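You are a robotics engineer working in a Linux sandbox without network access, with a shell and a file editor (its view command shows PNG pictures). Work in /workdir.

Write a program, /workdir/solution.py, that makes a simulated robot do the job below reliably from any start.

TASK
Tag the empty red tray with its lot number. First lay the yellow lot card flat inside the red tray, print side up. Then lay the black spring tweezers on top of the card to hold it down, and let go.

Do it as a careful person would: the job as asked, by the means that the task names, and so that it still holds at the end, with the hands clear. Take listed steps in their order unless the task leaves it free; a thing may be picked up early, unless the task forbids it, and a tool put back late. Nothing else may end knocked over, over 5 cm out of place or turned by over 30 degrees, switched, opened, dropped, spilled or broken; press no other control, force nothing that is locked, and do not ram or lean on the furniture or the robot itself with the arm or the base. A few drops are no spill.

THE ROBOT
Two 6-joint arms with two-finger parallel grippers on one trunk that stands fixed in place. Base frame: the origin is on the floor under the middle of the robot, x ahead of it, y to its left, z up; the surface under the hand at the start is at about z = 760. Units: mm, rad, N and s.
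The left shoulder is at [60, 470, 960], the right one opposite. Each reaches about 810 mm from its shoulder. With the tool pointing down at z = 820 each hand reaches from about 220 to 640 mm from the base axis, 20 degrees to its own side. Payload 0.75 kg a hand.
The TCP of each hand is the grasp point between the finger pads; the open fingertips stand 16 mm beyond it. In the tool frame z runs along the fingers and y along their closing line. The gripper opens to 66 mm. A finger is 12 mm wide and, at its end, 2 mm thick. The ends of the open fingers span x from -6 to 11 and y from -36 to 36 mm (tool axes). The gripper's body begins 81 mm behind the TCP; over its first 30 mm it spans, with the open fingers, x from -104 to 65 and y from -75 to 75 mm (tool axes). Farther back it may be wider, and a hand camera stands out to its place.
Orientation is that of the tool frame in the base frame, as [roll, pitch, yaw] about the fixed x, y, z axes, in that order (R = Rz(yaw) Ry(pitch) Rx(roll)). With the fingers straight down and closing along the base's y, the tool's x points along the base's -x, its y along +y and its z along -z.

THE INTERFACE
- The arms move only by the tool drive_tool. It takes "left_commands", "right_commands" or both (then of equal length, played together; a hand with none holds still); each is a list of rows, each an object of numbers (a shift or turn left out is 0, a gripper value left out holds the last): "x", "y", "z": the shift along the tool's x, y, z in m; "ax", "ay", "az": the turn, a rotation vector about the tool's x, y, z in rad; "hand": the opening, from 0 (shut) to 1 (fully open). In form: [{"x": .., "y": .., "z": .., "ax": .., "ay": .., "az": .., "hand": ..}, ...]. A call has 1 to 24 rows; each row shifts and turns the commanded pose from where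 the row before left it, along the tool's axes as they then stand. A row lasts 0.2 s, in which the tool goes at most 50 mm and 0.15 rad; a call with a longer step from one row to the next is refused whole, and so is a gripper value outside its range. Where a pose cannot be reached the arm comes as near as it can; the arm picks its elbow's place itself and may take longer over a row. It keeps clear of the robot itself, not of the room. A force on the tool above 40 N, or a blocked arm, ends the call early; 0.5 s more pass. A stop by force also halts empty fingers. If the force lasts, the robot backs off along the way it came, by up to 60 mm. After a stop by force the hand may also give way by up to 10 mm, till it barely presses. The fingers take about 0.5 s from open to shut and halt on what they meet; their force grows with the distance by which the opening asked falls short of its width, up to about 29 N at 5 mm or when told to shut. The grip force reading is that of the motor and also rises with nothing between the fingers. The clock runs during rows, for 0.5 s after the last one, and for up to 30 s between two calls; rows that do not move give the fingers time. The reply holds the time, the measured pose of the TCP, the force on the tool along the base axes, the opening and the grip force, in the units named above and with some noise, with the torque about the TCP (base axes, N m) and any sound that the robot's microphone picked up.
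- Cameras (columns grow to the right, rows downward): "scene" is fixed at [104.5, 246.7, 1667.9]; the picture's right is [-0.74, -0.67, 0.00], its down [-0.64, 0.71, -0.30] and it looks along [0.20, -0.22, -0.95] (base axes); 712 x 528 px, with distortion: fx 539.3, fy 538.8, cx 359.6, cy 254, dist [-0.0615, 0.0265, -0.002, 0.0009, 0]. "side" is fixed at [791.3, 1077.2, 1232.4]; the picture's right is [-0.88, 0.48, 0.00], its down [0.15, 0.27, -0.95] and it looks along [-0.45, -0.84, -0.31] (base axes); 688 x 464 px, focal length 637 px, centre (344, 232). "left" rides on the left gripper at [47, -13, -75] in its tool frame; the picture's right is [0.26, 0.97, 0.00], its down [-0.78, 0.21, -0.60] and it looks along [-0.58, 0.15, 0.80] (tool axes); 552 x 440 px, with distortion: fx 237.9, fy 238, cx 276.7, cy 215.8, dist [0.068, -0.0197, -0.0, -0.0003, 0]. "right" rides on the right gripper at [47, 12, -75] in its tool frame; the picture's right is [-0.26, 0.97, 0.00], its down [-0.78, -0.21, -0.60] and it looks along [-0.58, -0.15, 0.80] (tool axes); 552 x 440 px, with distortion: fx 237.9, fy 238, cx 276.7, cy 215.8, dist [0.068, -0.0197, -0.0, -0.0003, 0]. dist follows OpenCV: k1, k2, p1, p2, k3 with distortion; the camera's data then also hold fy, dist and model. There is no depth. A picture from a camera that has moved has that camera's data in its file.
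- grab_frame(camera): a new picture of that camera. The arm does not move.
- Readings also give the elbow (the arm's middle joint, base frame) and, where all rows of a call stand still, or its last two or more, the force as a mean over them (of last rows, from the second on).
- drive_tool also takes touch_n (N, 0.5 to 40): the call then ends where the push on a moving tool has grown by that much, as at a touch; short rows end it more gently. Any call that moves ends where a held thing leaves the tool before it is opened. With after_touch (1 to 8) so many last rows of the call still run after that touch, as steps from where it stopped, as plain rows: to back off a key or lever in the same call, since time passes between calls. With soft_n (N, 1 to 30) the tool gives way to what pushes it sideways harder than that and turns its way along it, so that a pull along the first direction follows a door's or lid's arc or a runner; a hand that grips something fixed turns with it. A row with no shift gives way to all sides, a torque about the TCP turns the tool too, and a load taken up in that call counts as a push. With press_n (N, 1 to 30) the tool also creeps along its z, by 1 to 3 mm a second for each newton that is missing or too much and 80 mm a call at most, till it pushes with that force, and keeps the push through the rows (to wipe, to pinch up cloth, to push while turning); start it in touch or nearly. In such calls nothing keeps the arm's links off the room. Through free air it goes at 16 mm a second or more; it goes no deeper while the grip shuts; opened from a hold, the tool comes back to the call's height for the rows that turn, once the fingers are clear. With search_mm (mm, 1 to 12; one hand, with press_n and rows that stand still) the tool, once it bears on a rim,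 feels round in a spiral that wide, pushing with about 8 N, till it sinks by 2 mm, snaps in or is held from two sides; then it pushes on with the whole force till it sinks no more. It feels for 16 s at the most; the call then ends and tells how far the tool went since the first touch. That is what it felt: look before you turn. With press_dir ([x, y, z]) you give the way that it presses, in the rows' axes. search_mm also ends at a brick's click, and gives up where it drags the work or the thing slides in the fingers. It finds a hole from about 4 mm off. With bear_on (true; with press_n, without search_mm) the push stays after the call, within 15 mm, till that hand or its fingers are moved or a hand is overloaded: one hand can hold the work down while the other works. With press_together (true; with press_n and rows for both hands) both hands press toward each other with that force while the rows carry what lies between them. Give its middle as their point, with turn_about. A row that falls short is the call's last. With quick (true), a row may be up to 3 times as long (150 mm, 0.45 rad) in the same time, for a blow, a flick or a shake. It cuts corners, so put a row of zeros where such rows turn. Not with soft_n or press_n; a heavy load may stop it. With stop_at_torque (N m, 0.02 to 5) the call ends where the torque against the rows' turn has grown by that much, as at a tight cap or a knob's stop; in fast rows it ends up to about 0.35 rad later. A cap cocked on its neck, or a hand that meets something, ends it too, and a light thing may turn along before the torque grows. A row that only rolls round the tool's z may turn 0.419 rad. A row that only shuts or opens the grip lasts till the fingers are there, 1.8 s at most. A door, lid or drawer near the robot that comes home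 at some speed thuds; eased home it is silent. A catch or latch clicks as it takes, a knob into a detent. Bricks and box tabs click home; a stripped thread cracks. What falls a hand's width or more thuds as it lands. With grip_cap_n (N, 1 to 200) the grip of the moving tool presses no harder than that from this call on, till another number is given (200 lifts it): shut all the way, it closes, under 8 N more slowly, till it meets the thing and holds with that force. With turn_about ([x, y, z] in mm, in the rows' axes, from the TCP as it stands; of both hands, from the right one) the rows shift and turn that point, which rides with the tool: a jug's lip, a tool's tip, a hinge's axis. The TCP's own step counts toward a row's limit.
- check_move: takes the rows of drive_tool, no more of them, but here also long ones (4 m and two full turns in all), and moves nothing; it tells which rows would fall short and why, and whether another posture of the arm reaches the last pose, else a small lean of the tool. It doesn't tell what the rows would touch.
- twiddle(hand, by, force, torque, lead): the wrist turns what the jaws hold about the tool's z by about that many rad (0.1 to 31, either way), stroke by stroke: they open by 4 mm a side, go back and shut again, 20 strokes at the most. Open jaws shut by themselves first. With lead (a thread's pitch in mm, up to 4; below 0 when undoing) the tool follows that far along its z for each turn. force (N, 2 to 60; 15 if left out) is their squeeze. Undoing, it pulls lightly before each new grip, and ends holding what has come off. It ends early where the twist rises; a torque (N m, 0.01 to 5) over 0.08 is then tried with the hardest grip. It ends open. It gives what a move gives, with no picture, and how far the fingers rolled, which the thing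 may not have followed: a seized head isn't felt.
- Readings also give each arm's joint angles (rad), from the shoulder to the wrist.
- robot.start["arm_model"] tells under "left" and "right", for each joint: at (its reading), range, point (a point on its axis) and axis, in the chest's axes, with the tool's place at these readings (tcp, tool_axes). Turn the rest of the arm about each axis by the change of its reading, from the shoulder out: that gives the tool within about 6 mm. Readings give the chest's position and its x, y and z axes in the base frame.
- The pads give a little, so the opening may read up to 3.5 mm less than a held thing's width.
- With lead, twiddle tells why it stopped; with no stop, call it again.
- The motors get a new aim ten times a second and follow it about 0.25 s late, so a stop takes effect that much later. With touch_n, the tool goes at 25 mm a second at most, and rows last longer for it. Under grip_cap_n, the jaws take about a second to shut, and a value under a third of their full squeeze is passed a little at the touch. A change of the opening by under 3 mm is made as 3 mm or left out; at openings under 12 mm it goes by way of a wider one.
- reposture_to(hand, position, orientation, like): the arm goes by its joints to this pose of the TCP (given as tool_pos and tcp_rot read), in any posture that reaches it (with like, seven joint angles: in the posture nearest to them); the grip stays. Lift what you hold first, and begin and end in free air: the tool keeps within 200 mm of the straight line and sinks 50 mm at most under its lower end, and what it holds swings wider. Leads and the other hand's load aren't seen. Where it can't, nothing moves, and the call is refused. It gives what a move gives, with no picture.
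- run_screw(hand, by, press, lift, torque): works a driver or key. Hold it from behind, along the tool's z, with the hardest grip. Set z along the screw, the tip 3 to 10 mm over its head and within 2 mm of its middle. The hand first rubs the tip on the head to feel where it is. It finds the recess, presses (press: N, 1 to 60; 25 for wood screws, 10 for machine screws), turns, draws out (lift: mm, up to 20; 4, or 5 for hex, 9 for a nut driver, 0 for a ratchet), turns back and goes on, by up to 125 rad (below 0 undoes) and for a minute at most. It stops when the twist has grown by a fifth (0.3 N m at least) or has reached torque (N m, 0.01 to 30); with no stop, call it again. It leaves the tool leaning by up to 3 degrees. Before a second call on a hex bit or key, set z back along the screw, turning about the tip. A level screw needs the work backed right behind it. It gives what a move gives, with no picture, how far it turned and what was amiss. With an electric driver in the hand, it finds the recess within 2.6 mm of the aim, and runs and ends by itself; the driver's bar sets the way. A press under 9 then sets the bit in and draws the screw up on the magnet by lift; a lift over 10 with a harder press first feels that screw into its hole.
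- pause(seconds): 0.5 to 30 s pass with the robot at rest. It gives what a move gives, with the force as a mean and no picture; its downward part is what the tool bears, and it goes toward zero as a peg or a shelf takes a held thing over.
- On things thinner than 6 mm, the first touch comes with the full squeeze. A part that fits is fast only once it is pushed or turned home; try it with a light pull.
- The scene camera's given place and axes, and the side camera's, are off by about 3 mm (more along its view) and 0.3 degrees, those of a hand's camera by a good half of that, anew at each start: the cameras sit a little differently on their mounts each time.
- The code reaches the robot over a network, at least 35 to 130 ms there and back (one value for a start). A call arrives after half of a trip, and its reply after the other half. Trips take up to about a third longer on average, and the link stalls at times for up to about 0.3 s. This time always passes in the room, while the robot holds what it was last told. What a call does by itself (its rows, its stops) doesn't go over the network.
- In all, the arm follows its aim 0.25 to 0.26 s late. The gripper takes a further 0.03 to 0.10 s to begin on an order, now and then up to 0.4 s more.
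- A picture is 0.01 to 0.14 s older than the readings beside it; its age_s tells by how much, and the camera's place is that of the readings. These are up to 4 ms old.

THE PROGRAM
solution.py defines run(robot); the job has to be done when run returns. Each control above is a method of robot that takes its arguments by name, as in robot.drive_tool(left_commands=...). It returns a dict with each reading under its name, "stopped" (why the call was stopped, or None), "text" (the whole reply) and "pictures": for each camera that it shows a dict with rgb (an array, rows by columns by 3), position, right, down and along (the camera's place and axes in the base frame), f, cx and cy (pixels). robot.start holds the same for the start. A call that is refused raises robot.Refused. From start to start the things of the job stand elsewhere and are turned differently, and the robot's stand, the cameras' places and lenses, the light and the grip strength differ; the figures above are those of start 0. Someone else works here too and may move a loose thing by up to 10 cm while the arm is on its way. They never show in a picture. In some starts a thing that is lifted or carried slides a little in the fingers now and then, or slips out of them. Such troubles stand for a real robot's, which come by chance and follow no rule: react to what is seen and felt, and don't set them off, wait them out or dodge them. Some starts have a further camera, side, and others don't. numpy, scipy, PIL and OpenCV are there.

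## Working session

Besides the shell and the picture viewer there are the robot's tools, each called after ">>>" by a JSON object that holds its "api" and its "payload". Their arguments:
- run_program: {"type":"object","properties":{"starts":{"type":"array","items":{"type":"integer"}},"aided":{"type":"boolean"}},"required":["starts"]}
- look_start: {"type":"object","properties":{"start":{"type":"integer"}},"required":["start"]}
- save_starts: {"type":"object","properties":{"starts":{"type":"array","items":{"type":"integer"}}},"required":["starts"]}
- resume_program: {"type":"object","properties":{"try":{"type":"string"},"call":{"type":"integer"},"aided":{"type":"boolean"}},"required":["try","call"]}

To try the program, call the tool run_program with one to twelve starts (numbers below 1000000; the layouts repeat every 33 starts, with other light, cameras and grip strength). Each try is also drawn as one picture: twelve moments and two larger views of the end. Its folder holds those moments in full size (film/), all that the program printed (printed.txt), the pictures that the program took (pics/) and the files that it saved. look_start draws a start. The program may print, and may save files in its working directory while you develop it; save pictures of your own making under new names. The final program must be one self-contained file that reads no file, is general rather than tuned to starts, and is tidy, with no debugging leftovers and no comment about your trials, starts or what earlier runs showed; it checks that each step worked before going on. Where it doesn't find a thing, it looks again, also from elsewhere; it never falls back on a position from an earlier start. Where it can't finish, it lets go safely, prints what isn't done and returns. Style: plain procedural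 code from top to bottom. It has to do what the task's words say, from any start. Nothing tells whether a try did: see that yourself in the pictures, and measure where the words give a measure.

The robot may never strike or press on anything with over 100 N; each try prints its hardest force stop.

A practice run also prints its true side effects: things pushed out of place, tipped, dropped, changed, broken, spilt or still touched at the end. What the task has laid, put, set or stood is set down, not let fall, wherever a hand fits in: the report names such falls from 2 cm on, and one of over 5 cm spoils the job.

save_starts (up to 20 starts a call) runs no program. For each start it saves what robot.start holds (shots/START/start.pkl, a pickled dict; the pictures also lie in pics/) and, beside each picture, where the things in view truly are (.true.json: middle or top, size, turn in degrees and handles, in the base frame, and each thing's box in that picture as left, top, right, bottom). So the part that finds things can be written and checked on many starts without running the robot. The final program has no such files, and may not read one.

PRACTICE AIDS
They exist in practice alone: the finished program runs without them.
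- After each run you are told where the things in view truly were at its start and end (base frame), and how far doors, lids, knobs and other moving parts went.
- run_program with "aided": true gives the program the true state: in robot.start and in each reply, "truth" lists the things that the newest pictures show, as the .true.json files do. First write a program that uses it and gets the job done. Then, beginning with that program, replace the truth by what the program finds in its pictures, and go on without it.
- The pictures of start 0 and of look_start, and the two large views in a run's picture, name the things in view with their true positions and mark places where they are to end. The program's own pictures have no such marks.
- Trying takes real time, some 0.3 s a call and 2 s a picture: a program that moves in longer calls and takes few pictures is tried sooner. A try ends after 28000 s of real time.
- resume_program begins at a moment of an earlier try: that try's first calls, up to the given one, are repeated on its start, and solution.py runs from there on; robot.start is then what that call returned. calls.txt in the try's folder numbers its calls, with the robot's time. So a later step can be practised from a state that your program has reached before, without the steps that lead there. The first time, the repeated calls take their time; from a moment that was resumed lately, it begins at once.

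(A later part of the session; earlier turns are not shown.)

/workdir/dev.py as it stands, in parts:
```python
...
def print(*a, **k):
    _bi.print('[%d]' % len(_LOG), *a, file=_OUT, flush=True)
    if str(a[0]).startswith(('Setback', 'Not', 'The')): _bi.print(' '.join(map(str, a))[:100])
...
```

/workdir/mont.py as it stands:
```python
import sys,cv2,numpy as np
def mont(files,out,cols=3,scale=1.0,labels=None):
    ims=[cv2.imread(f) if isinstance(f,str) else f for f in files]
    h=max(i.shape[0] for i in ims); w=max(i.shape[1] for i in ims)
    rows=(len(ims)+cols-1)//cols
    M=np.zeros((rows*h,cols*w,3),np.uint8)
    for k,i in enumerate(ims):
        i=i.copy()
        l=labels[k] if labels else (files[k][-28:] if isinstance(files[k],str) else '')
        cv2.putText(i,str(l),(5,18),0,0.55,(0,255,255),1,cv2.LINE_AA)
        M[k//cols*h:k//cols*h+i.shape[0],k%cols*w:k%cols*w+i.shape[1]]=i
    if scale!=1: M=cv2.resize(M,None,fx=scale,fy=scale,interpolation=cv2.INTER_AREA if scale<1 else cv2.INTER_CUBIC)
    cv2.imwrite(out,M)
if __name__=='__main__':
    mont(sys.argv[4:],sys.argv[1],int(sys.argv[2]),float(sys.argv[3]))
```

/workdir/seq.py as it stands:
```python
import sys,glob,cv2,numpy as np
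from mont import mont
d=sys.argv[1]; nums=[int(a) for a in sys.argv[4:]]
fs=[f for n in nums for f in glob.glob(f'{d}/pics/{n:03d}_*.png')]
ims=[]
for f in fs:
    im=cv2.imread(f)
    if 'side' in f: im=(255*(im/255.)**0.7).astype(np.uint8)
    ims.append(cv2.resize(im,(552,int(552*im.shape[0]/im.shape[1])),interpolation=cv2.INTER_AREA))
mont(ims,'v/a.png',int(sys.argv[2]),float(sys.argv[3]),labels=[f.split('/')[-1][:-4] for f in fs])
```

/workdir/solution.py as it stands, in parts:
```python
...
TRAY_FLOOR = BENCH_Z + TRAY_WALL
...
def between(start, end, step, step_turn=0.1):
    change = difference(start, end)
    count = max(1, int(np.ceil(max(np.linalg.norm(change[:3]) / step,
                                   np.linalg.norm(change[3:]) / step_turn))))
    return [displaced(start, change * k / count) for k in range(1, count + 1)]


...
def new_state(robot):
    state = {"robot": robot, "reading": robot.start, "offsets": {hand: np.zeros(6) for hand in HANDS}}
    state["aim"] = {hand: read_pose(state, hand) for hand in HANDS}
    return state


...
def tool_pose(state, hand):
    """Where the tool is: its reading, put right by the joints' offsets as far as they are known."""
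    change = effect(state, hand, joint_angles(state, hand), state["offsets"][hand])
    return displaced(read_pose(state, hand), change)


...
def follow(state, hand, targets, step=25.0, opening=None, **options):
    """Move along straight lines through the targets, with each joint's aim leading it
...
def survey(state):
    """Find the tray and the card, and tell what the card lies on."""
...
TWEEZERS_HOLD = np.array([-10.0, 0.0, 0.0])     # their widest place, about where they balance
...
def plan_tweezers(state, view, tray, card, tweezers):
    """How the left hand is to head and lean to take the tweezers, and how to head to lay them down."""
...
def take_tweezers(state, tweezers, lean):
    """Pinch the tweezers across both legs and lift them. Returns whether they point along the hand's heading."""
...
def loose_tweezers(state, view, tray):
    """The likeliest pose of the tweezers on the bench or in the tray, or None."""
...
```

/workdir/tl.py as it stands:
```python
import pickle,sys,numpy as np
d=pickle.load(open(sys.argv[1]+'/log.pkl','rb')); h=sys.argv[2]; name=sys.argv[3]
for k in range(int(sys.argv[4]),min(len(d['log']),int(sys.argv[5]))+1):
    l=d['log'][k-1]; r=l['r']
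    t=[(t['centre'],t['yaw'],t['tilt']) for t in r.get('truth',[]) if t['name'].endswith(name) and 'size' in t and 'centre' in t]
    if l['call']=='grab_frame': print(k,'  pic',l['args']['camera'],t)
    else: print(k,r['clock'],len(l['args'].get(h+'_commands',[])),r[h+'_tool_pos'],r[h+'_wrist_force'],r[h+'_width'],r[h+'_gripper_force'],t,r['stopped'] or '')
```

View /workdir/runs/014_start31/film.png

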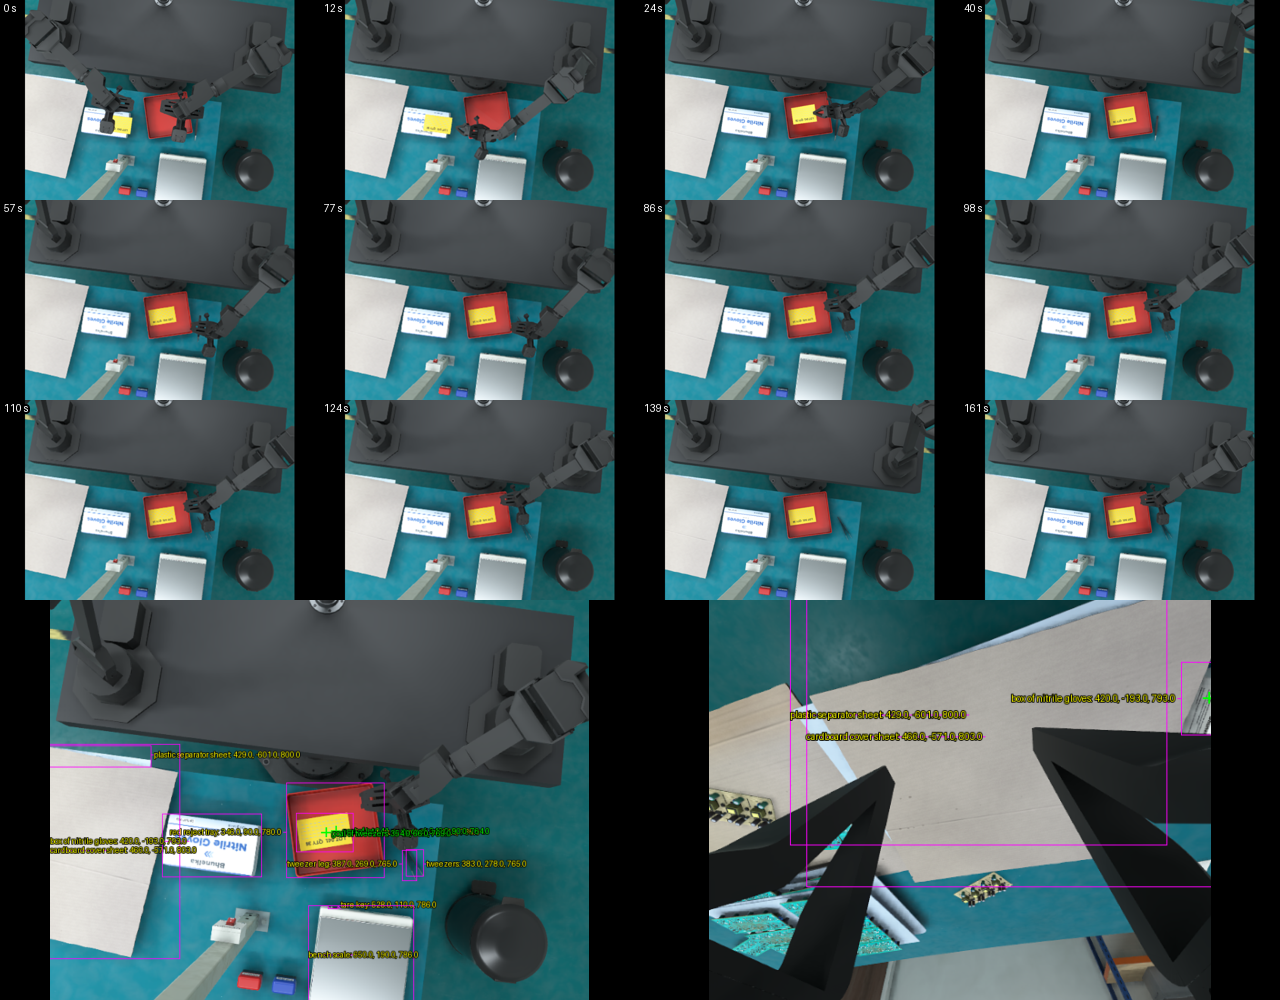

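```bash
cd /workdir; python3 seq.py runs/014_start31 3 0.8 34 36 44 46 47 60; python3 tl.py runs/014_start31 left tweezers 30 49
```

```text
30   pic left [([392.0, 239.0, 761.0], 0.0, 0)]
31 51.1 5 [383.1, 240.3, 785.4] [4.4, -1.8, 5.8] 21.1 0.1 [([392.0, 239.0, 761.0], 0.0, 0)] 
32 52.6 5 [383.7, 242.1, 778.1] [5.1, -1.8, 6.7] 21.1 0.1 [([392.0, 239.0, 761.0], 0.0, 0)] 
33 53.8 3 [383.8, 242.1, 777.9] [-4.6, 5.8, 14.9] 21.1 0.3 [([392.0, 239.0, 761.0], 0.0, 0)] 
34 54.9 2 [383.8, 242.2, 777.1] [-9.8, 7.6, 12.4] 8.5 32.9 [([392.0, 239.0, 761.0], 0.0, 3)] 
35 57.3 9 [384.1, 242.5, 871.0] [-1.7, -0.6, -11.1] 8.5 32.9 [([392.0, 238.0, 854.0], 1.0, 3)] 
36   pic left [([392.0, 238.0, 854.0], 1.0, 3)]
37 60.9 15 [353.4, 75.6, 867.7] [-13.0, 18.2, -1.9] 0.0 32.8 [([363.0, 68.0, 849.0], -62.0, 89)] 
38   pic left [([363.0, 68.0, 849.0], -62.0, 89)]
39   pic left [([363.0, 68.0, 849.0], -62.0, 89)]
40 65.2 16 [383.2, 240.1, 864.7] [-1.9, 3.2, -0.4] 0.0 25.6 [([383.0, 278.0, 765.0], 40.0, 90)] stopped in row 15 (left hand): the held thing left the tool; the commanded pose is now the measured one
41 66.9 6 [383.4, 243.5, 809.3] [3.6, -3.1, 6.0] 0.0 26.0 [([383.0, 278.0, 765.0], 40.0, 90)] 
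42 68.7 6 [382.7, 241.2, 784.4] [1.4, 0.0, 6.9] 0.0 25.2 [([383.0, 278.0, 765.0], 40.0, 90)] 
43 70.0 4 [383.9, 242.9, 776.4] [-6.5, 3.6, 6.1] 0.0 24.9 [([383.0, 278.0, 765.0], 40.0, 90)] 
44 71.2 3 [385.1, 240.7, 775.0] [-10.7, 7.0, 8.3] 0.0 25.5 [([383.0, 278.0, 765.0], 40.0, 90)] 
45 72.5 4 [385.4, 240.6, 774.9] [-1.0, 1.5, 14.4] 0.0 25.3 [([383.0, 278.0, 765.0], 40.0, 90)] 
46 74.5 2 [384.7, 234.9, 778.3] [-1.8, -3.5, 3.0] 23.1 0.0 [([383.0, 278.0, 765.0], 40.0, 90)] 
47 76.7 8 [386.3, 244.2, 859.7] [-2.7, -0.2, -10.6] 24.1 0.1 [([383.0, 278.0, 765.0], 40.0, 90)] 
48 80.1 14 [254.0, 600.2, 1045.6] [-9.4, -6.9, -9.4] 24.1 0.1 [([383.0, 278.0, 765.0], 40.0, 90)] 
49   pic scene [([383.0, 278.0, 765.0], 40.0, 90)]
```

View /workdir/v/a.png

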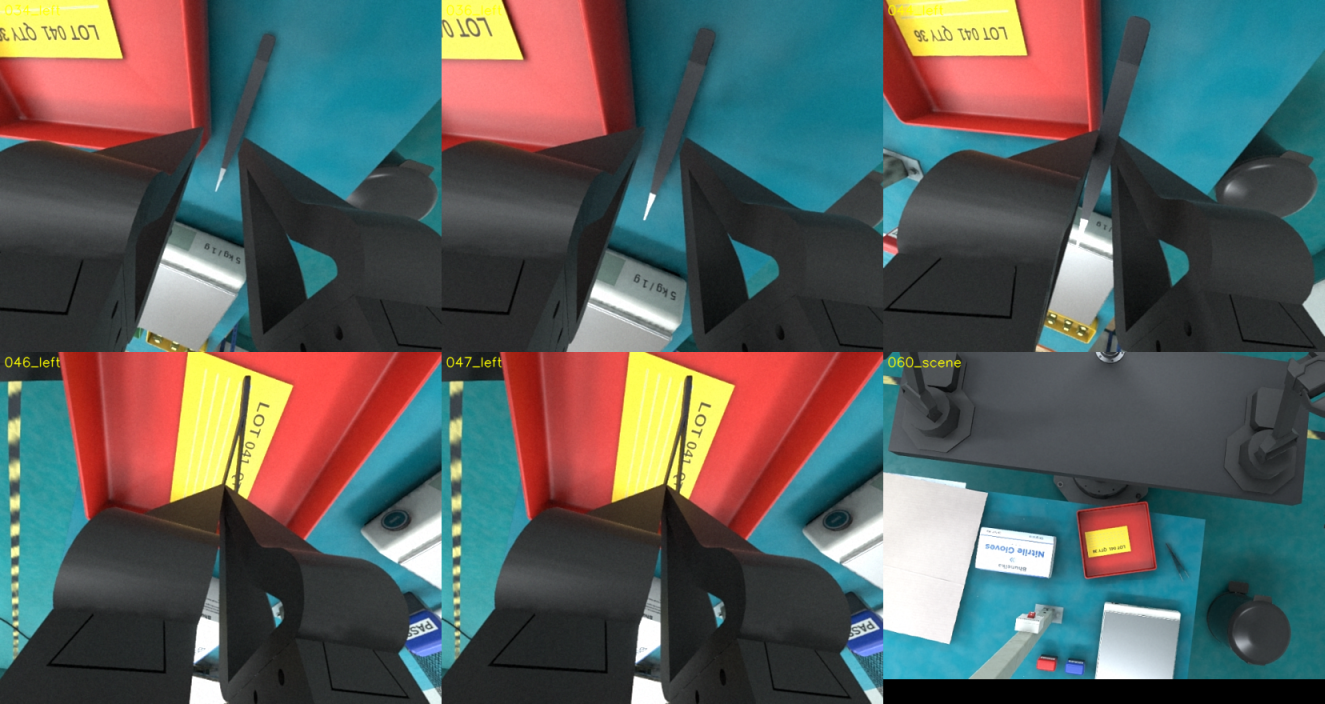

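```bash
cd /workdir; cat runs/014_start13/trace.txt | cut -c1-170 | grep -v "correct\|laying\|truth" | head -70; ls runs/014_start13/pics/*.png | xargs -n1 basename | tr '\n' ' '; python3 tl.py runs/014_start13 left tweezers 28 50
```

```text
[3] survey tray [401.12 161.7  760.  ] 90 card [417.73 -29.96 824.66] room -164.5 share 0.75
[3] card: overhang 18.6 askew 0.5 skew 0.0
[5]   sight left 240 share 0.99 off 11.1 thing [ 2.62 -1.65  0.  ] offsets [ 0.2  -0.56  0.69 -1.62  0.66 -0.09]
[7]   unmoved? [-2.64  1.52  0.  ] 1.0
[8]   sight left 311 share 0.90 off 2.9 thing [0.73 1.27 0.  ] offsets [ 0.4  -0.56  0.71 -1.98  0.46 -0.06]
[12]   sight left 406 share 0.84 off 0.9 thing [ 0.58 -0.19  0.  ] offsets [ 0.42 -0.54  0.72 -1.93  0.5  -0.12]
[12]   at card: edge [1.82 6.4  1.18]
[16]   held [ 4.18  1.77 64.77] [-0.84  0.24  0.14] share 1.00
[16] lay -90 [399.81 161.2  760.  ] share 0.77
[25] survey tray [401.15 161.55 760.  ] 90 card [405.65 135.45 756.51] room 11.1 share 1.00
[25]    tweezers? [411. 328. 765.] 140 score 0.97 share 0.89
[25]    tweezers? [363. 502. 765.] 160 score 0.71 share 0.00
[25]    tweezers? [291. 490. 765.] 115 score 0.63 share 0.38
[25]    tweezers? [473.  52. 765.] 5 score 0.48 share 0.48
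[25] plan 0.2 [-44.49   0.     0.   -89.53   0.  ] clear 20.3
[27]    tweezers? [412.37 332.75 765.  ] 135 score 0.97 share 1.00
[27]    tweezers? [446.37 300.75 765.  ] 130 score 0.42 share 1.00
[27]   tweezers found [-3.78  9.42 -2.97] -44.96022372321519
[29]   tweezers seen [ 1.5  -0.08 -1.99] share 1.00
[31]   tweezers seen [ 1.16  0.25 -1.16] share 0.74
[33]   touch 2.0 [-0.57  0.39  1.92] 5.8 [-2.4, 2.3, 17.4]
[34] tweezers width 9.0 [-3.16 -2.85  1.81]
[36]   holds 9.0 1.0
[38]   holds 8.6 1.0
[39]   sight left 389 share 1.00 off 7.1 thing [0.04 1.37 0.  ] offsets [ 0.56 -0.68  0.53 -0.76  0.18  0.01]
[40]   SOUND 64.3 ['heard: thud']
[40] STOP stopped in row 5 (left hand): the held thing left the tool; the commanded pose is now the measured one []
[40] Setback: the left arm was stopped: stopped in row 5 (left hand): the held thing left the tool; the commanded pose is now the measured one
[44]   touch 2.0 [-0.31 -3.36  2.96] 5.7 [-22.5, 7.8, 17.7]
[48] survey tray [401.09 161.51 760.  ] 90 card [405.56 135.46 756.66] room 11.1 share 1.00
[48]    tweezers? [351. 498. 765.] 145 score 0.73 share 0.00
[48]    tweezers? [289. 488. 765.] 120 score 0.64 share 0.37
[48]    tweezers? [473.  52. 765.] 5 score 0.49 share 0.99
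[48]    tweezers? [397. 504. 765.] 45 score 0.49 share 0.00
[48] plan 30.1 [  1.24  14.     7.   -89.55   0.  ] clear -17.8
[50]    tweezers? [477.99  64.19 765.  ] 5 score 0.31 share 0.32
[50] Setback: the tweezers are not where they seemed to be
[52] survey tray [401.13 161.51 760.  ] 90 card [405.92 135.45 755.81] room 11.1 share 1.00
[52]    tweezers? [361. 502. 765.] 155 score 0.72 share 0.00
[52]    tweezers? [291. 488. 765.] 115 score 0.63 share 0.34
[52]    tweezers? [299. 206. 765.] 90 score 0.48 share 0.69
[52]    tweezers? [409. 524. 765.] 160 score 0.48 share 0.48
[52] plan 26.2 [271.09   0.    -7.   -89.49   0.  ] clear -15.9
[54] Setback: the tweezers are not where they seemed to be
[56] survey tray [401.14 161.54 760.  ] 90 card [406.   135.48 755.61] room 11.1 share 1.00
[56]    tweezers? [355. 500. 765.] 155 score 0.69 share 0.00
[56]    tweezers? [291. 488. 765.] 115 score 0.63 share 0.44
[56]    tweezers? [299. 226. 765.] 85 score 0.48 share 0.35
[56]    tweezers? [473.  52. 765.] 5 score 0.48 share 0.93
[56] plan 28.4 [  2.67   0.   -14.   -89.52   0.  ] clear -16.0
[58] Setback: the tweezers are not where they seemed to be
[60] survey tray [401.15 161.52 760.  ] 90 card [406.16 135.45 755.24] room 11.1 share 1.00
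[60]    tweezers? [371. 504. 765.] 140 score 0.72 share 0.00
[60]    tweezers? [289. 490. 765.] 115 score 0.64 share 0.33
[60]    tweezers? [333. 478. 765.] 170 score 0.55 share 0.43
[60]    tweezers? [329. 528. 765.] 15 score 0.52 share 0.60
[60] plan 0.1 [  3.42   0.     0.   -89.48   0.  ] clear 16.4
[62]    tweezers? [356.55 479.98 765.  ] 5 score 0.42 share 0.47
[62]    tweezers? [366.55 559.98 765.  ] 175 score 0.30 share 0.43
[62]   tweezers found [ 24.81 -42.24   3.41] 3.5076108579802305
[65]   tweezers seen [1.71 1.83 3.71] share 0.74
[68]   tweezers seen [ 1.78 -3.71  3.67] share 0.62
[70]   touch 2.0 [-0.74 -3.65 -4.04] 4.8 [0.4, 0.3, 6.4]
[71]   touch 5.0 [ 2.88 -3.11 -5.21] 4.8 [-10.3, 0.4, 5.8]
[72]   touch 8.0 [-0.02 -4.32 -9.8 ] 4.8 [3.8, 0.0, 6.0]
[73]   touch 11.0 [  2.5   -5.06 -11.97] 4.8 [-9.4, 0.2, 6.1]
[74]   touch 14.0 [ -0.37  -4.27 -15.84] 4.8 [3.6, 0.5, 5.7]
[75]   touch 17.0 [  3.77  -3.72 -18.  ] 4.8 [-10.2, -0.3, 5.0]
[76]   touch 20.0 [  0.19  -3.13 -21.3 ] 4.8 [4.2, 0.6, 6.8]
[76] Setback: the left hand met nothing on its way down
000_left.png 000_right.png 000_scene.png 000_side.png 004_scene.png 006_left.png 009_scene.png 010_left.png 014_left.png 020_scene.png 032_scene.png 035_left.png 037_left.png 039_left.png 046_left.png 048_left.png 049_left.png 061_scene.png 064_left.png 066_scene.png 069_left.png 071_scene.png 074_left.png 076_scene.png 078_left.png 082_left.png 085_left.png 097_scene.png 099_left.png 102_scene.png 103_scene.png 105_left.png 108_scene.png 110_left.png 28 49.9 6 [411.5, 333.6, 837.6] [2.3, -2.1, 6.6] 21.2 0.1 [([417.0, 323.0, 761.0], -44.0, 0)] 
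29   pic left [([417.0, 323.0, 761.0], -44.0, 0)]
30 51.8 5 [412.4, 332.3, 800.9] [2.5, 0.3, 6.8] 21.2 0.1 [([417.0, 323.0, 761.0], -44.0, 0)] 
31   pic left [([417.0, 323.0, 761.0], -44.0, 0)]
32 53.7 5 [413.3, 332.3, 780.9] [1.2, -1.7, 5.8] 21.2 0.0 [([417.0, 323.0, 761.0], -44.0, 0)] 
33 55.1 4 [413.3, 332.7, 776.9] [-2.4, 2.3, 17.4] 21.2 0.0 [([417.0, 323.0, 761.0], -44.0, 0)] 
34 56.4 2 [410.7, 329.4, 776.8] [-6.3, 0.2, 18.9] 9.0 30.9 [([415.0, 322.0, 762.0], -44.0, 2)] 
35 58.9 9 [415.1, 331.2, 867.8] [0.1, -0.5, -10.2] 9.0 31.7 [([420.0, 325.0, 854.0], -44.0, 2)] 
36   pic left [([420.0, 325.0, 854.0], -44.0, 2)]
37 61.7 10 [404.5, 138.0, 865.7] [-8.2, 9.9, 1.5] 8.6 31.5 [([404.0, 124.0, 844.0], -89.0, 14)] 
38   pic left [([404.0, 123.0, 844.0], -89.0, 14)]
39   pic left [([404.0, 123.0, 844.0], -89.0, 14)]
40 64.3 6 [406.4, 146.3, 813.9] [-3.9, 3.4, -1.3] 0.0 22.6 [([401.0, 115.0, 785.0], -89.0, 90)] stopped in row 5 (left hand): the held thing left the tool; the commanded pose is now the measured one
41 67.4 12 [411.9, 334.2, 860.5] [14.9, -6.2, -3.8] 0.0 22.8 [([401.0, 115.0, 785.0], -89.0, 90)] 
42 69.3 6 [411.9, 334.7, 804.0] [3.1, -1.1, 6.2] 0.0 23.0 [([401.0, 115.0, 785.0], -89.0, 90)] 
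43 71.1 6 [411.2, 334.9, 779.7] [-0.6, 0.7, 5.7] 0.0 22.9 [([401.0, 115.0, 785.0], -89.0, 90)] 
44 72.8 5 [412.0, 333.3, 776.3] [-22.5, 7.8, 17.7] 0.0 23.3 [([401.0, 115.0, 785.0], -89.0, 90)] 
45 74.9 2 [413.3, 334.7, 776.9] [1.9, 0.1, 0.3] 24.0 0.1 [([401.0, 115.0, 785.0], -89.0, 90)] 
46 77.1 8 [414.5, 333.7, 856.5] [2.1, 0.4, -9.9] 24.0 0.1 [([401.0, 115.0, 785.0], -89.0, 90)] 
47 80.2 12 [260.7, 602.3, 1048.3] [2.7, 1.4, -8.2] 24.0 0.1 [([401.0, 115.0, 785.0], -89.0, 90)] 
48   pic scene [([401.0, 115.0, 785.0], -89.0, 90)]
49 88.0 18 [468.3, 54.9, 886.6] [-18.6, 23.6, -2.5] 50.0 0.0 [([401.0, 115.0, 785.0], -89.0, 90)] 
50   pic left [([401.0, 115.0, 785.0], -89.0, 90)]
```

View /workdir/runs/014_start13/film.png

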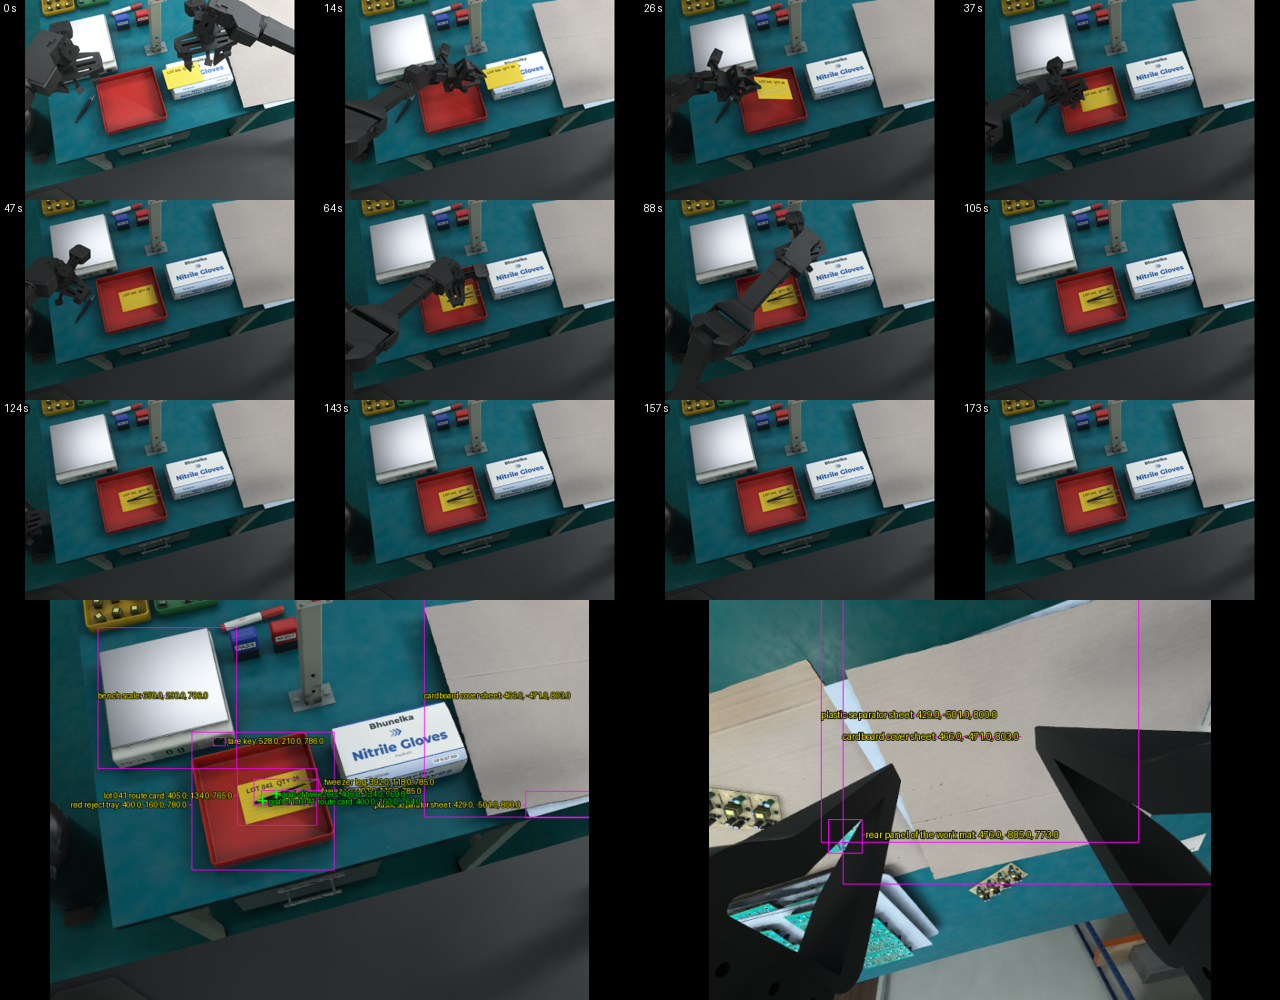

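```bash
cd /workdir; python3 seq.py runs/014_start13 3 0.8 37 39 46 48 49 61; python3 - <<'E'
import pickle
d=pickle.load(open('/workdir/runs/014_start13/log.pkl','rb'))
for k in (31,34,35,37,40):
    print(k,[ {a:b for a,b in t.items() if a not in ('box',)} for t in d['log'][k-1]['r'].get('truth',[]) if 'tweez' in t['name']])
print(d['log'][39]['r']['text'])
E
```

```text
31 [{'name': 'tweezers', 'centre': [417.0, 323.0, 761.0], 'size': [122.0, 10.0, 2.0], 'yaw': -44.0, 'tilt': 0, 'foot_top_z': [760.0, 762.0]}, {'name': 'tweezer leg', 'centre': [414.0, 326.0, 770.0], 'moves': 'turns', 'axis': [-0.7, -0.72, 0.0], 'pivot': [383.0, 356.0, 762.0], 'now': 10.6, 'shut_open': [11.0, 0.0]}]
34 [{'name': 'tweezers', 'centre': [415.0, 322.0, 762.0], 'size': [122.0, 10.0, 2.0], 'yaw': -44.0, 'tilt': 2, 'foot_top_z': [761.0, 764.0]}, {'name': 'tweezer leg', 'centre': [413.0, 324.0, 770.0], 'moves': 'turns', 'axis': [-0.7, -0.72, -0.03], 'pivot': [381.0, 354.0, 763.0], 'now': 9.2, 'shut_open': [11.0, 0.0]}]
35 [{'name': 'tweezers', 'centre': [420.0, 325.0, 854.0], 'size': [122.0, 10.0, 2.0], 'yaw': -44.0, 'tilt': 2, 'foot_top_z': [852.0, 856.0]}, {'name': 'tweezer leg', 'centre': [418.0, 327.0, 862.0], 'moves': 'turns', 'axis': [-0.7, -0.72, -0.03], 'pivot': [387.0, 357.0, 854.0], 'now': 9.2, 'shut_open': [11.0, 0.0]}]
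37 [{'name': 'tweezers', 'centre': [404.0, 124.0, 844.0], 'size': [122.0, 10.0, 2.0], 'yaw': -89.0, 'tilt': 14, 'foot_top_z': [828.0, 859.0]}, {'name': 'tweezer leg', 'centre': [404.0, 129.0, 852.0], 'moves': 'turns', 'axis': [-1.0, -0.02, -0.03], 'pivot': [403.0, 170.0, 833.0], 'now': 10.7, 'shut_open': [11.0, 0.0]}]
40 [{'name': 'tweezers', 'centre': [401.0, 115.0, 785.0], 'size': [122.0, 10.0, 2.0], 'yaw': -89.0, 'tilt': 90, 'foot_top_z': [765.0, 806.0]}, {'name': 'tweezer leg', 'centre': [392.0, 118.0, 785.0], 'moves': 'turns', 'axis': [0.01, -0.25, -0.97], 'pivot': [399.0, 161.0, 773.0], 'now': 10.7, 'shut_open': [11.0, 0.0]}]
clock: 64.3
left_tool_pos: [406.4, 146.3, 813.9]
left_tcp_rot: [-3.133, 0.001, 1.592]
left_wrist_force: [-3.9, 3.4, -1.3]
left_torque: [-0.21, -0.21, 0.02]
left_width: 0.0
left_gripper_force: 22.6
left_joint angles: [0.749, 0.609, 0.0, 1.518, 0.009, 1.019, -0.806]
left_elbow: [221.9, 319.9, 1172.0]
right_tool_pos: [263.9, -602.4, 1045.9]
right_tcp_rot: [3.112, 0.009, -3.14]
right_wrist_force: [0.1, 1.2, 0.2]
right_torque: [-0.02, 0.01, -0.02]
right_width: 66.0
right_gripper_force: 0.1
right_joint angles: [-0.599, -0.375, 0.0, 1.997, 0.03, 1.531, -0.602]
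right_elbow: [15.2, -439.1, 1261.0]
left joints allow a turn about the tool's z of: [2.269, -3.84]
chest position: [0.1, 0.2, 960.0]
chest axes: [[1.0, 0.0, 0.0], [0.0, 1.0, 0.0], [0.0, 0.0, 1.0]]
heard: thud
stopped in row 5 (left hand): the held thing left the tool; the commanded pose is now the measured one
```

View /workdir/v/a.png

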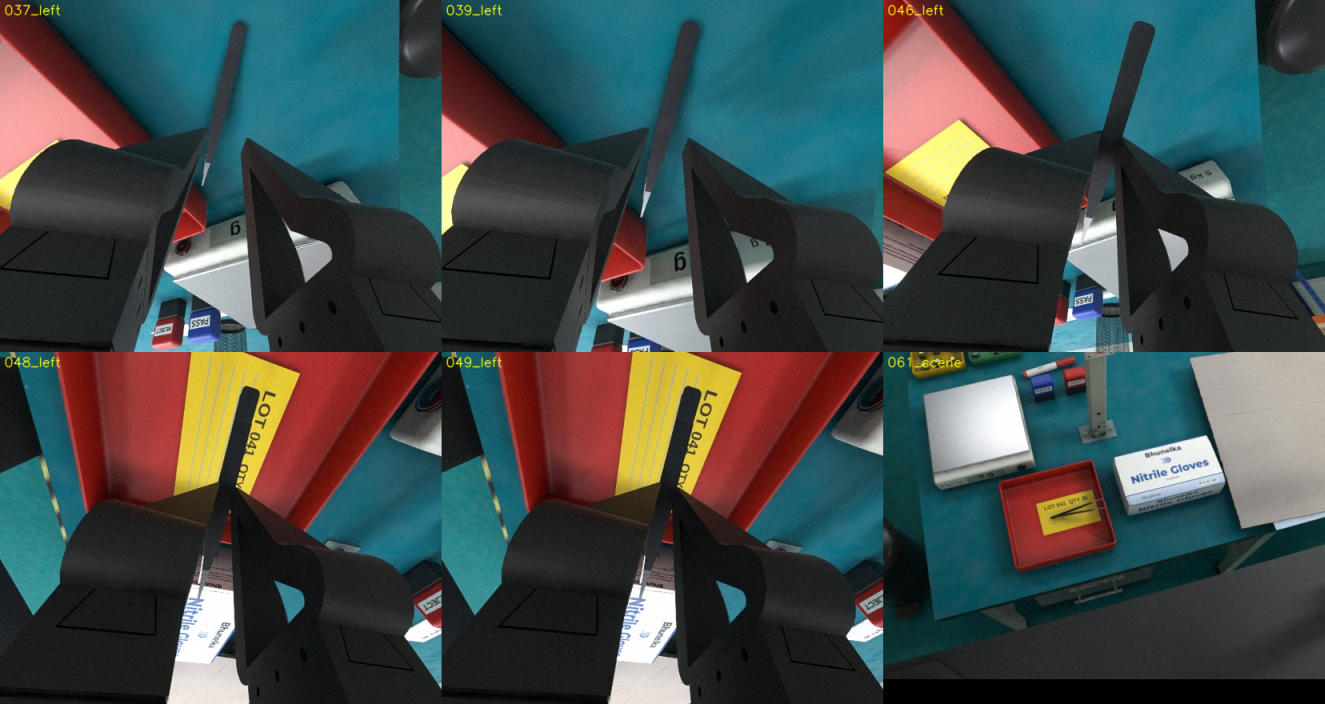

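```bash
cd /workdir; cat > slip.py <<'E'
import pickle,glob,sys,numpy as np,re
for b in sys.argv[1:]:
  for d in sorted(glob.glob(f'runs/{int(b):03d}_start*'),key=lambda x:int(x.split('start')[1])):
    try: L=pickle.load(open(d+'/log.pkl','rb'))['log']
    except Exception as e: continue
    out=[]
    for k,l in enumerate(L):
        r=l['r']
        if l['call']!='drive_tool' or 'truth' not in r: continue
        t=[t for t in r['truth'] if t['name']=='tweezers']
        if t and r['left_gripper_force']>3 and r['left_width']<14:
            t=t[0]; dz=t['centre'][2]-r['left_tool_pos'][2]
            if np.hypot(*(np.array(t['centre'][:2])-r['left_tool_pos'][:2]))<45 and abs(dz)<40:
                out.append('%d:%.0f/%d/%.1f'%(k+1,dz,t['tilt'],r['left_width']))
    held=[re.sub(r'\s+',' ',l.split('held')[1]) for l in open(d+'/trace.txt') if ' held [' in l]
    print(d[5:],held,' '.join(out[:4]),'..',' '.join(out[-2:]))
E
python3 slip.py 10 11 12 13 14 2>&1 | cut -c1-210
```

```text
010_start16 []  .. 
011_start16 []  .. 
012_start2 [' [ 2.46 0.08 70.23] [ 0.45 -0.84 -1.27] share 1.00 '] 80:-18/11/8.4 81:-21/11/8.4 82:-20/14/8.3 84:-20/15/8.3 .. 87:-20/15/8.3 88:-17/14/8.3
012_start12 [' [ 1.66 1.71 60.88] [-0.16 0.63 -0.69] share 1.00 '] 38:-15/10/8.6 39:-17/12/8.6 40:-18/7/8.6 42:-18/6/8.6 .. 42:-18/6/8.6 43:-15/3/8.6
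012_start15 []  .. 
012_start16 [' [ 3.2 0.96 60.51] [ 0.34 -0.71 -1.33] share 1.00 '] 70:-11/1/8.7 .. 70:-11/1/8.7
013_start0 [' [-1.07 -1.64 70.32] [ 0.09 -2.5 -0.4 ] share 1.00 '] 38:-15/0/9.0 39:-15/1/9.0 40:-17/1/9.0 42:-17/1/9.0 .. 43:-17/1/9.0 44:-17/1/9.0
013_start2 [' [ 3.79 0.4 68.6 ] [ 0.19 -0.55 -0.71] share 1.00 '] 49:-18/65/0.0 50:-18/65/0.0 51:-13/89/0.0 .. 50:-18/65/0.0 51:-13/89/0.0
013_start5 [' [ 2.53 0.23 71.04] [-0.62 -0.98 -0.49] share 1.00 '] 37:-14/1/9.2 38:-15/2/9.2 39:-16/1/9.2 41:-16/2/9.2 .. 42:-16/2/9.2 43:-16/2/9.2
013_start6 [' [-2.57 -3.88 72.64] [ 0.75 -4.89 -1.71] share 1.00 '] 36:-15/1/9.1 37:-16/1/9.1 38:-17/0/9.1 40:-17/1/9.1 .. 41:-17/0/9.1 42:-17/0/8.8
013_start9 [' [ 5.07 0.47 65.04] [ 0.32 -0.65 0.08] share 1.00 '] 50:-14/1/9.2 51:-14/1/8.9 52:-14/1/8.9 54:-14/0/8.9 .. 56:-14/0/8.9 57:-14/1/8.9
013_start10 [' [ 1.49 -0.8 66.38] [ 0.43 -2.34 -1.08] share 1.00 '] 39:-13/0/9.0 40:-14/1/9.0 41:-14/1/9.0 43:-15/1/9.0 .. 45:-14/0/9.0 46:-14/0/9.0
013_start15 [' [13.29 -0.11 73.12] [-0.08 -1. -1.82] share 1.00 ']  .. 
013_start16 [' [ 3.36 0.4 61.46] [ 0.05 -1.08 -1.22] share 1.00 '] 35:-14/1/8.9 36:-14/2/8.9 37:-13/1/8.9 39:-12/1/8.9 .. 41:-12/0/8.9 42:-12/0/8.9
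014_start2 [' [ 2.27 0.08 69.71] [-0.08 -0.8 -1.16] share 1.00 '] 37:-17/16/9.0 38:-16/15/9.0 40:-16/1/9.0 43:-16/1/9.0 .. 44:-17/2/8.9 45:-17/1/8.9
014_start11 [' [ 3.38 -1.45 62.91] [ 0.02 -3.03 -1.11] share 1.00 '] 54:-15/2/8.7 55:-16/2/8.7 57:-18/13/8.7 60:-17/13/8.7 .. 61:-18/12/8.7 62:-16/12/8.4
014_start13 [' [ 4.18 1.77 64.77] [-0.84 0.24 0.14] share 1.00 '] 34:-15/2/9.0 35:-14/2/9.0 37:-22/14/8.6 40:-29/90/0.0 .. 37:-22/14/8.6 40:-29/90/0.0
014_start14 [' [ 2.43 -0.7 72.9 ] [ 0.45 -1.14 -0.4 ] share 1.00 '] 55:-15/0/9.2 56:-14/0/9.0 58:-16/1/9.0 61:-16/1/9.0 .. 63:-16/1/9.0 64:-15/1/9.0
014_start15 [' [13.1 -0.35 72.98] [ 0.05 -1.32 -0.93] share 1.00 '] 51:-19/0/8.9 52:-18/1/9.2 54:-20/1/9.2 57:-19/1/9.2 .. 59:-20/1/9.2 60:-20/0/9.2
014_start17 [' [ 4.33 1.8 60.65] [-0.61 0.74 0.38] share 1.00 '] 37:-14/3/9.0 38:-13/3/9.0 40:-13/0/9.0 43:-13/2/9.0 .. 44:-13/1/9.0 45:-13/1/9.0
014_start18 [' [ 4.82 0.66 64.4 ] [-0.08 -0.16 0.19] share 1.00 '] 34:-14/1/9.0 35:-14/1/9.0 37:-14/1/9.0 40:-13/1/9.0 .. 41:-13/0/9.0 42:-14/1/9.0
014_start19 [' [ 3.83 -0.32 65.27] [-0.31 -1.75 -0.61] share 1.00 '] 56:-15/2/9.2 57:-14/2/9.2 59:-14/1/9.2 62:-15/1/9.2 .. 63:-15/1/9.2 64:-15/1/9.2
014_start21 [' [ 0.79 0.73 66.85] [-0.06 -0.17 -0.58] share 1.00 '] 37:-16/15/8.6 38:-20/16/8.6 40:-21/5/8.6 43:-21/4/8.6 .. 46:-18/0/8.6 47:-17/0/8.6
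014_start31 [' [ 7.05 -0.88 66.35] [-0.22 -2.03 -0.45] share 1.00 '] 34:-16/3/8.5 35:-17/3/8.5 37:-19/89/0.0 42:-19/90/0.0 .. 44:-10/90/0.0 45:-10/90/0.0
```

```bash
cd /workdir; cat > exp2.py <<'E'

def _rel(state):
    r = state["reading"]
    t = [t for t in r.get("truth", []) if t["name"] == "tweezers"]
    g = [t for t in r.get("truth", []) if t["name"] == "tweezer leg"]
    if t:
        p = np.array(r["left_tool_pos"])
        print("REL", r["clock"], np.array(t[0]["centre"]) - p, "pivot dz %.0f" % (g[0]["pivot"][2] - p[2]), "yaw", t[0]["yaw"], "tilt", t[0]["tilt"], "leg", g[0]["now"], "w", r["left_width"], r["left_gripper_force"])

def run(robot):
    state = dict(new_state(robot), **{"put back": None, "mistaken": []})
    TWEEZERS_HOLD[0] = HOLD
    scene = survey(state)
    tray = scene["tray"]
    tweezers = loose_tweezers(state, scene["view"], tray)
    card = (np.r_[tray[0][:2], TRAY_FLOOR], tray[1])
    lean, rest = plan_tweezers(state, scene["view"], tray, card, tweezers)
    try:
        take_tweezers(state, tweezers, lean)
        _rel(state)
        a = tool_pose(state, "left")
        b = (np.r_[tray[0][:2], a[0][2]], a[1])
        for k in range(4):
            for p in between(a, b, 60) + between(b, a, 60):
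                follow(state, "left", [p])
                _rel(state)
        state["put back"]()
    except Setback as s:
        print("Setback:", s)
        _rel(state)
E
mkexp(){ (cat parts/[1-9]0_*.py; echo "HOLD=$1"; cat exp2.py dev.py) > solution.py; }; mkexp 15.0
```

```text
(no output)
```

>>> {"api": "run_program", "payload": {"starts": [13,31,18], "aided": true}}

```text
start 13: the program ran to its end; ended at 74 s after 43 calls; force stops 0; side effects: none; picture: runs/015_start13/film.png
truly, at the start (base frame, mm): lot 041 route card middle [420.0, -33.0, 827.0], turned -90.0 degrees; red reject tray top [400.0, 160.0, 764.0], turned -90.0 degrees; tweezers middle [417.0, 323.0, 761.0], turned -44.0 degrees; bench lamp switch middle [543.0, 20.0, 1090.0], turned to 12.0 degrees (shut -12.0, open 12.0); box of nitrile gloves middle [420.0, -93.0, 793.0], turned -90.0 degrees; tweezer leg middle [414.0, 326.0, 770.0], turned to 10.6 degrees (shut 11.0, open 0.0); red reject tray middle [400.0, 160.0, 780.0], turned -90.0 degrees; tare key middle [528.0, 210.0, 786.0], slid to -0.0 (shut 0.0, open 2.0); bench scale middle [650.0, 290.0, 786.0], turned -90.0 degrees; circuit board panel middle [540.0, -335.0, 769.0], turned 180.0 degrees; pass stamp middle [720.0, 120.0, 795.0], turned -90.0 degrees; reject stamp middle [720.0, 40.0, 795.0], turned -90.0 degrees
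truly, at the end (base frame, mm): lot 041 route card middle [420.0, -33.0, 827.0], turned -90.0 degrees; red reject tray top [400.0, 160.0, 764.0], turned -90.0 degrees; tweezers middle [416.0, 327.0, 761.0], turned -45.0 degrees; tweezer leg middle [414.0, 329.0, 770.0], turned to 10.6 degrees (shut 11.0, open 0.0); tare key middle [528.0, 210.0, 786.0], slid to -0.0 (shut 0.0, open 2.0); red reject tray middle [400.0, 160.0, 780.0], turned -90.0 degrees; bench scale middle [650.0, 290.0, 786.0], turned -90.0 degrees; plastic separator sheet middle [429.0, -501.0, 800.0], turned -90.0 degrees; plastic separator sheet middle [448.0, -506.0, 779.0], turned -90.0 degrees; cardboard cover sheet middle [466.0, -471.0, 803.0], turned -90.0 degrees; pass stamp middle [720.0, 120.0, 795.0], turned -90.0 degrees; bench lamp switch middle [543.0, 20.0, 1090.0], turned to 12.0 degrees (shut -12.0, open 12.0); reject stamp middle [720.0, 40.0, 795.0], turned -90.0 degrees; box of nitrile gloves middle [420.0, -93.0, 793.0], turned -90.0 degrees; top pedestal drawer middle [563.0, 100.0, 503.0], slid to 0.0 (shut 0.0, open 455.0); marker pen middle [800.0, 90.0, 769.0], turned -84.0 degrees
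truly, parts that move: bench lamp switch turns from -12 (shut) to 12 (open) degrees: 12 at the start, 12 to 12 on the way, 12 at the end; tweezer leg turns from 11 (shut) to 0 (open) degrees: 10.6 at the start, 10.5 to 10.6 on the way, 10.6 at the end; tare key slides from 0 (shut) to 2 (open) mm: -0 at the start, -0 to -0 on the way, -0 at the end; top pedestal drawer slides from 0 (shut) to 455 (open) mm: 0 at the start, 0 to 0 on the way, 0 at the end

start 31: the program ran to its end; ended at 23 s after 15 calls; force stops 0; side effects: none; picture: runs/015_start31/film.png
truly, at the start (base frame, mm): lot 041 route card middle [420.0, -133.0, 827.0], turned -90.0 degrees; red reject tray top [347.0, 93.0, 764.0], turned -75.0 degrees; tweezers middle [392.0, 239.0, 761.0], turned 0.0 degrees; bench lamp switch middle [542.0, -80.0, 1090.0], turned to 12.0 degrees (shut -12.0, open 12.0); box of nitrile gloves middle [420.0, -193.0, 793.0], turned -90.0 degrees; red reject tray middle [347.0, 93.0, 780.0], turned -75.0 degrees; tweezer leg middle [389.0, 239.0, 770.0], turned to 10.6 degrees (shut 11.0, open 0.0); tare key middle [528.0, 110.0, 786.0], slid to -0.0 (shut 0.0, open 2.0); bench scale middle [650.0, 190.0, 786.0], turned -90.0 degrees; reject stamp middle [720.0, -60.0, 795.0], turned -90.0 degrees
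truly, at the end (base frame, mm): lot 041 route card middle [420.0, -133.0, 827.0], turned -90.0 degrees; red reject tray top [347.0, 93.0, 764.0], turned -75.0 degrees; tweezers middle [456.0, 305.0, 761.0], turned -17.0 degrees; tweezer leg middle [453.0, 306.0, 770.0], turned to 10.6 degrees (shut 11.0, open 0.0); red reject tray middle [347.0, 93.0, 780.0], turned -75.0 degrees; tare key middle [528.0, 110.0, 786.0], slid to -0.0 (shut 0.0, open 2.0); bench scale middle [650.0, 190.0, 786.0], turned -90.0 degrees; plastic separator sheet middle [429.0, -601.0, 800.0], turned -90.0 degrees; cardboard cover sheet middle [466.0, -571.0, 803.0], turned -90.0 degrees; pass stamp middle [720.0, 20.0, 795.0], turned -90.0 degrees; bench lamp switch middle [542.0, -80.0, 1090.0], turned to 12.0 degrees (shut -12.0, open 12.0); circuit board panel middle [540.0, -435.0, 769.0], turned 180.0 degrees; box of nitrile gloves middle [420.0, -193.0, 793.0], turned -90.0 degrees; reject stamp middle [720.0, -60.0, 795.0], turned -90.0 degrees
truly, parts that move: bench lamp switch turns from -12 (shut) to 12 (open) degrees: 12 at the start, 12 to 12 on the way, 12 at the end; tweezer leg turns from 11 (shut) to 0 (open) degrees: 10.6 at the start, 10.6 to 10.6 on the way, 10.6 at the end; tare key slides from 0 (shut) to 2 (open) mm: -0 at the start, -0 to -0 on the way, -0 at the end
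Setback: the tweezers are not in the hand

start 18: the program ran to its end; ended at 14 s after 5 calls; force stops 0; side effects: none; picture: runs/015_start18/film.png
truly, at the start (base frame, mm): lot 041 route card middle [420.0, -83.0, 827.0], turned -90.0 degrees; red reject tray top [373.0, 135.0, 764.0], turned 78.0 degrees; tweezers middle [434.0, 343.0, 761.0], turned -55.0 degrees; bench lamp switch middle [542.0, -30.0, 1090.0], turned to 12.0 degrees (shut -12.0, open 12.0); box of nitrile gloves middle [420.0, -143.0, 793.0], turned -90.0 degrees; red reject tray middle [373.0, 135.0, 780.0], turned 78.0 degrees; tare key middle [528.0, 160.0, 786.0], slid to -0.0 (shut 0.0, open 2.0); tweezer leg middle [432.0, 346.0, 770.0], turned to 10.6 degrees (shut 11.0, open 0.0); circuit board panel middle [365.0, -385.0, 769.0], turned 179.0 degrees; circuit board panel middle [540.0, -385.0, 769.0], turned 180.0 degrees; bench scale middle [650.0, 240.0, 786.0], turned -90.0 degrees
truly, at the end (base frame, mm): lot 041 route card middle [420.0, -83.0, 827.0], turned -90.0 degrees; red reject tray top [373.0, 135.0, 764.0], turned 78.0 degrees; tweezers middle [434.0, 343.0, 761.0], turned -55.0 degrees; box of nitrile gloves middle [420.0, -143.0, 793.0], turned -90.0 degrees; red reject tray middle [373.0, 135.0, 780.0], turned 78.0 degrees; bench lamp switch middle [542.0, -30.0, 1090.0], turned to 12.0 degrees (shut -12.0, open 12.0); tare key middle [528.0, 160.0, 786.0], slid to -0.0 (shut 0.0, open 2.0); plastic separator sheet middle [429.0, -551.0, 800.0], turned -90.0 degrees; reject stamp middle [720.0, -10.0, 795.0], turned -90.0 degrees; pass stamp middle [720.0, 70.0, 795.0], turned -90.0 degrees; cardboard cover sheet middle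 [466.0, -521.0, 803.0], turned -90.0 degrees; bench scale middle [650.0, 240.0, 786.0], turned -90.0 degrees; circuit board panel middle [365.0, -385.0, 769.0], turned 179.0 degrees; circuit board panel middle [540.0, -385.0, 769.0], turned 180.0 degrees; marker pen middle [800.0, 40.0, 769.0], turned -84.0 degrees; tweezer leg middle [432.0, 346.0, 770.0], turned to 10.6 degrees (shut 11.0, open 0.0)
truly, parts that move: bench lamp switch turns from -12 (shut) to 12 (open) degrees: 12 at the start, 12 to 12 on the way, 12 at the end; tare key slides from 0 (shut) to 2 (open) mm: -0 at the start, -0 to -0 on the way, -0 at the end; tweezer leg turns from 11 (shut) to 0 (open) degrees: 10.6 at the start, 10.6 to 10.6 on the way, 10.6 at the end
Setback: the tweezers are not where they seemed to be
```

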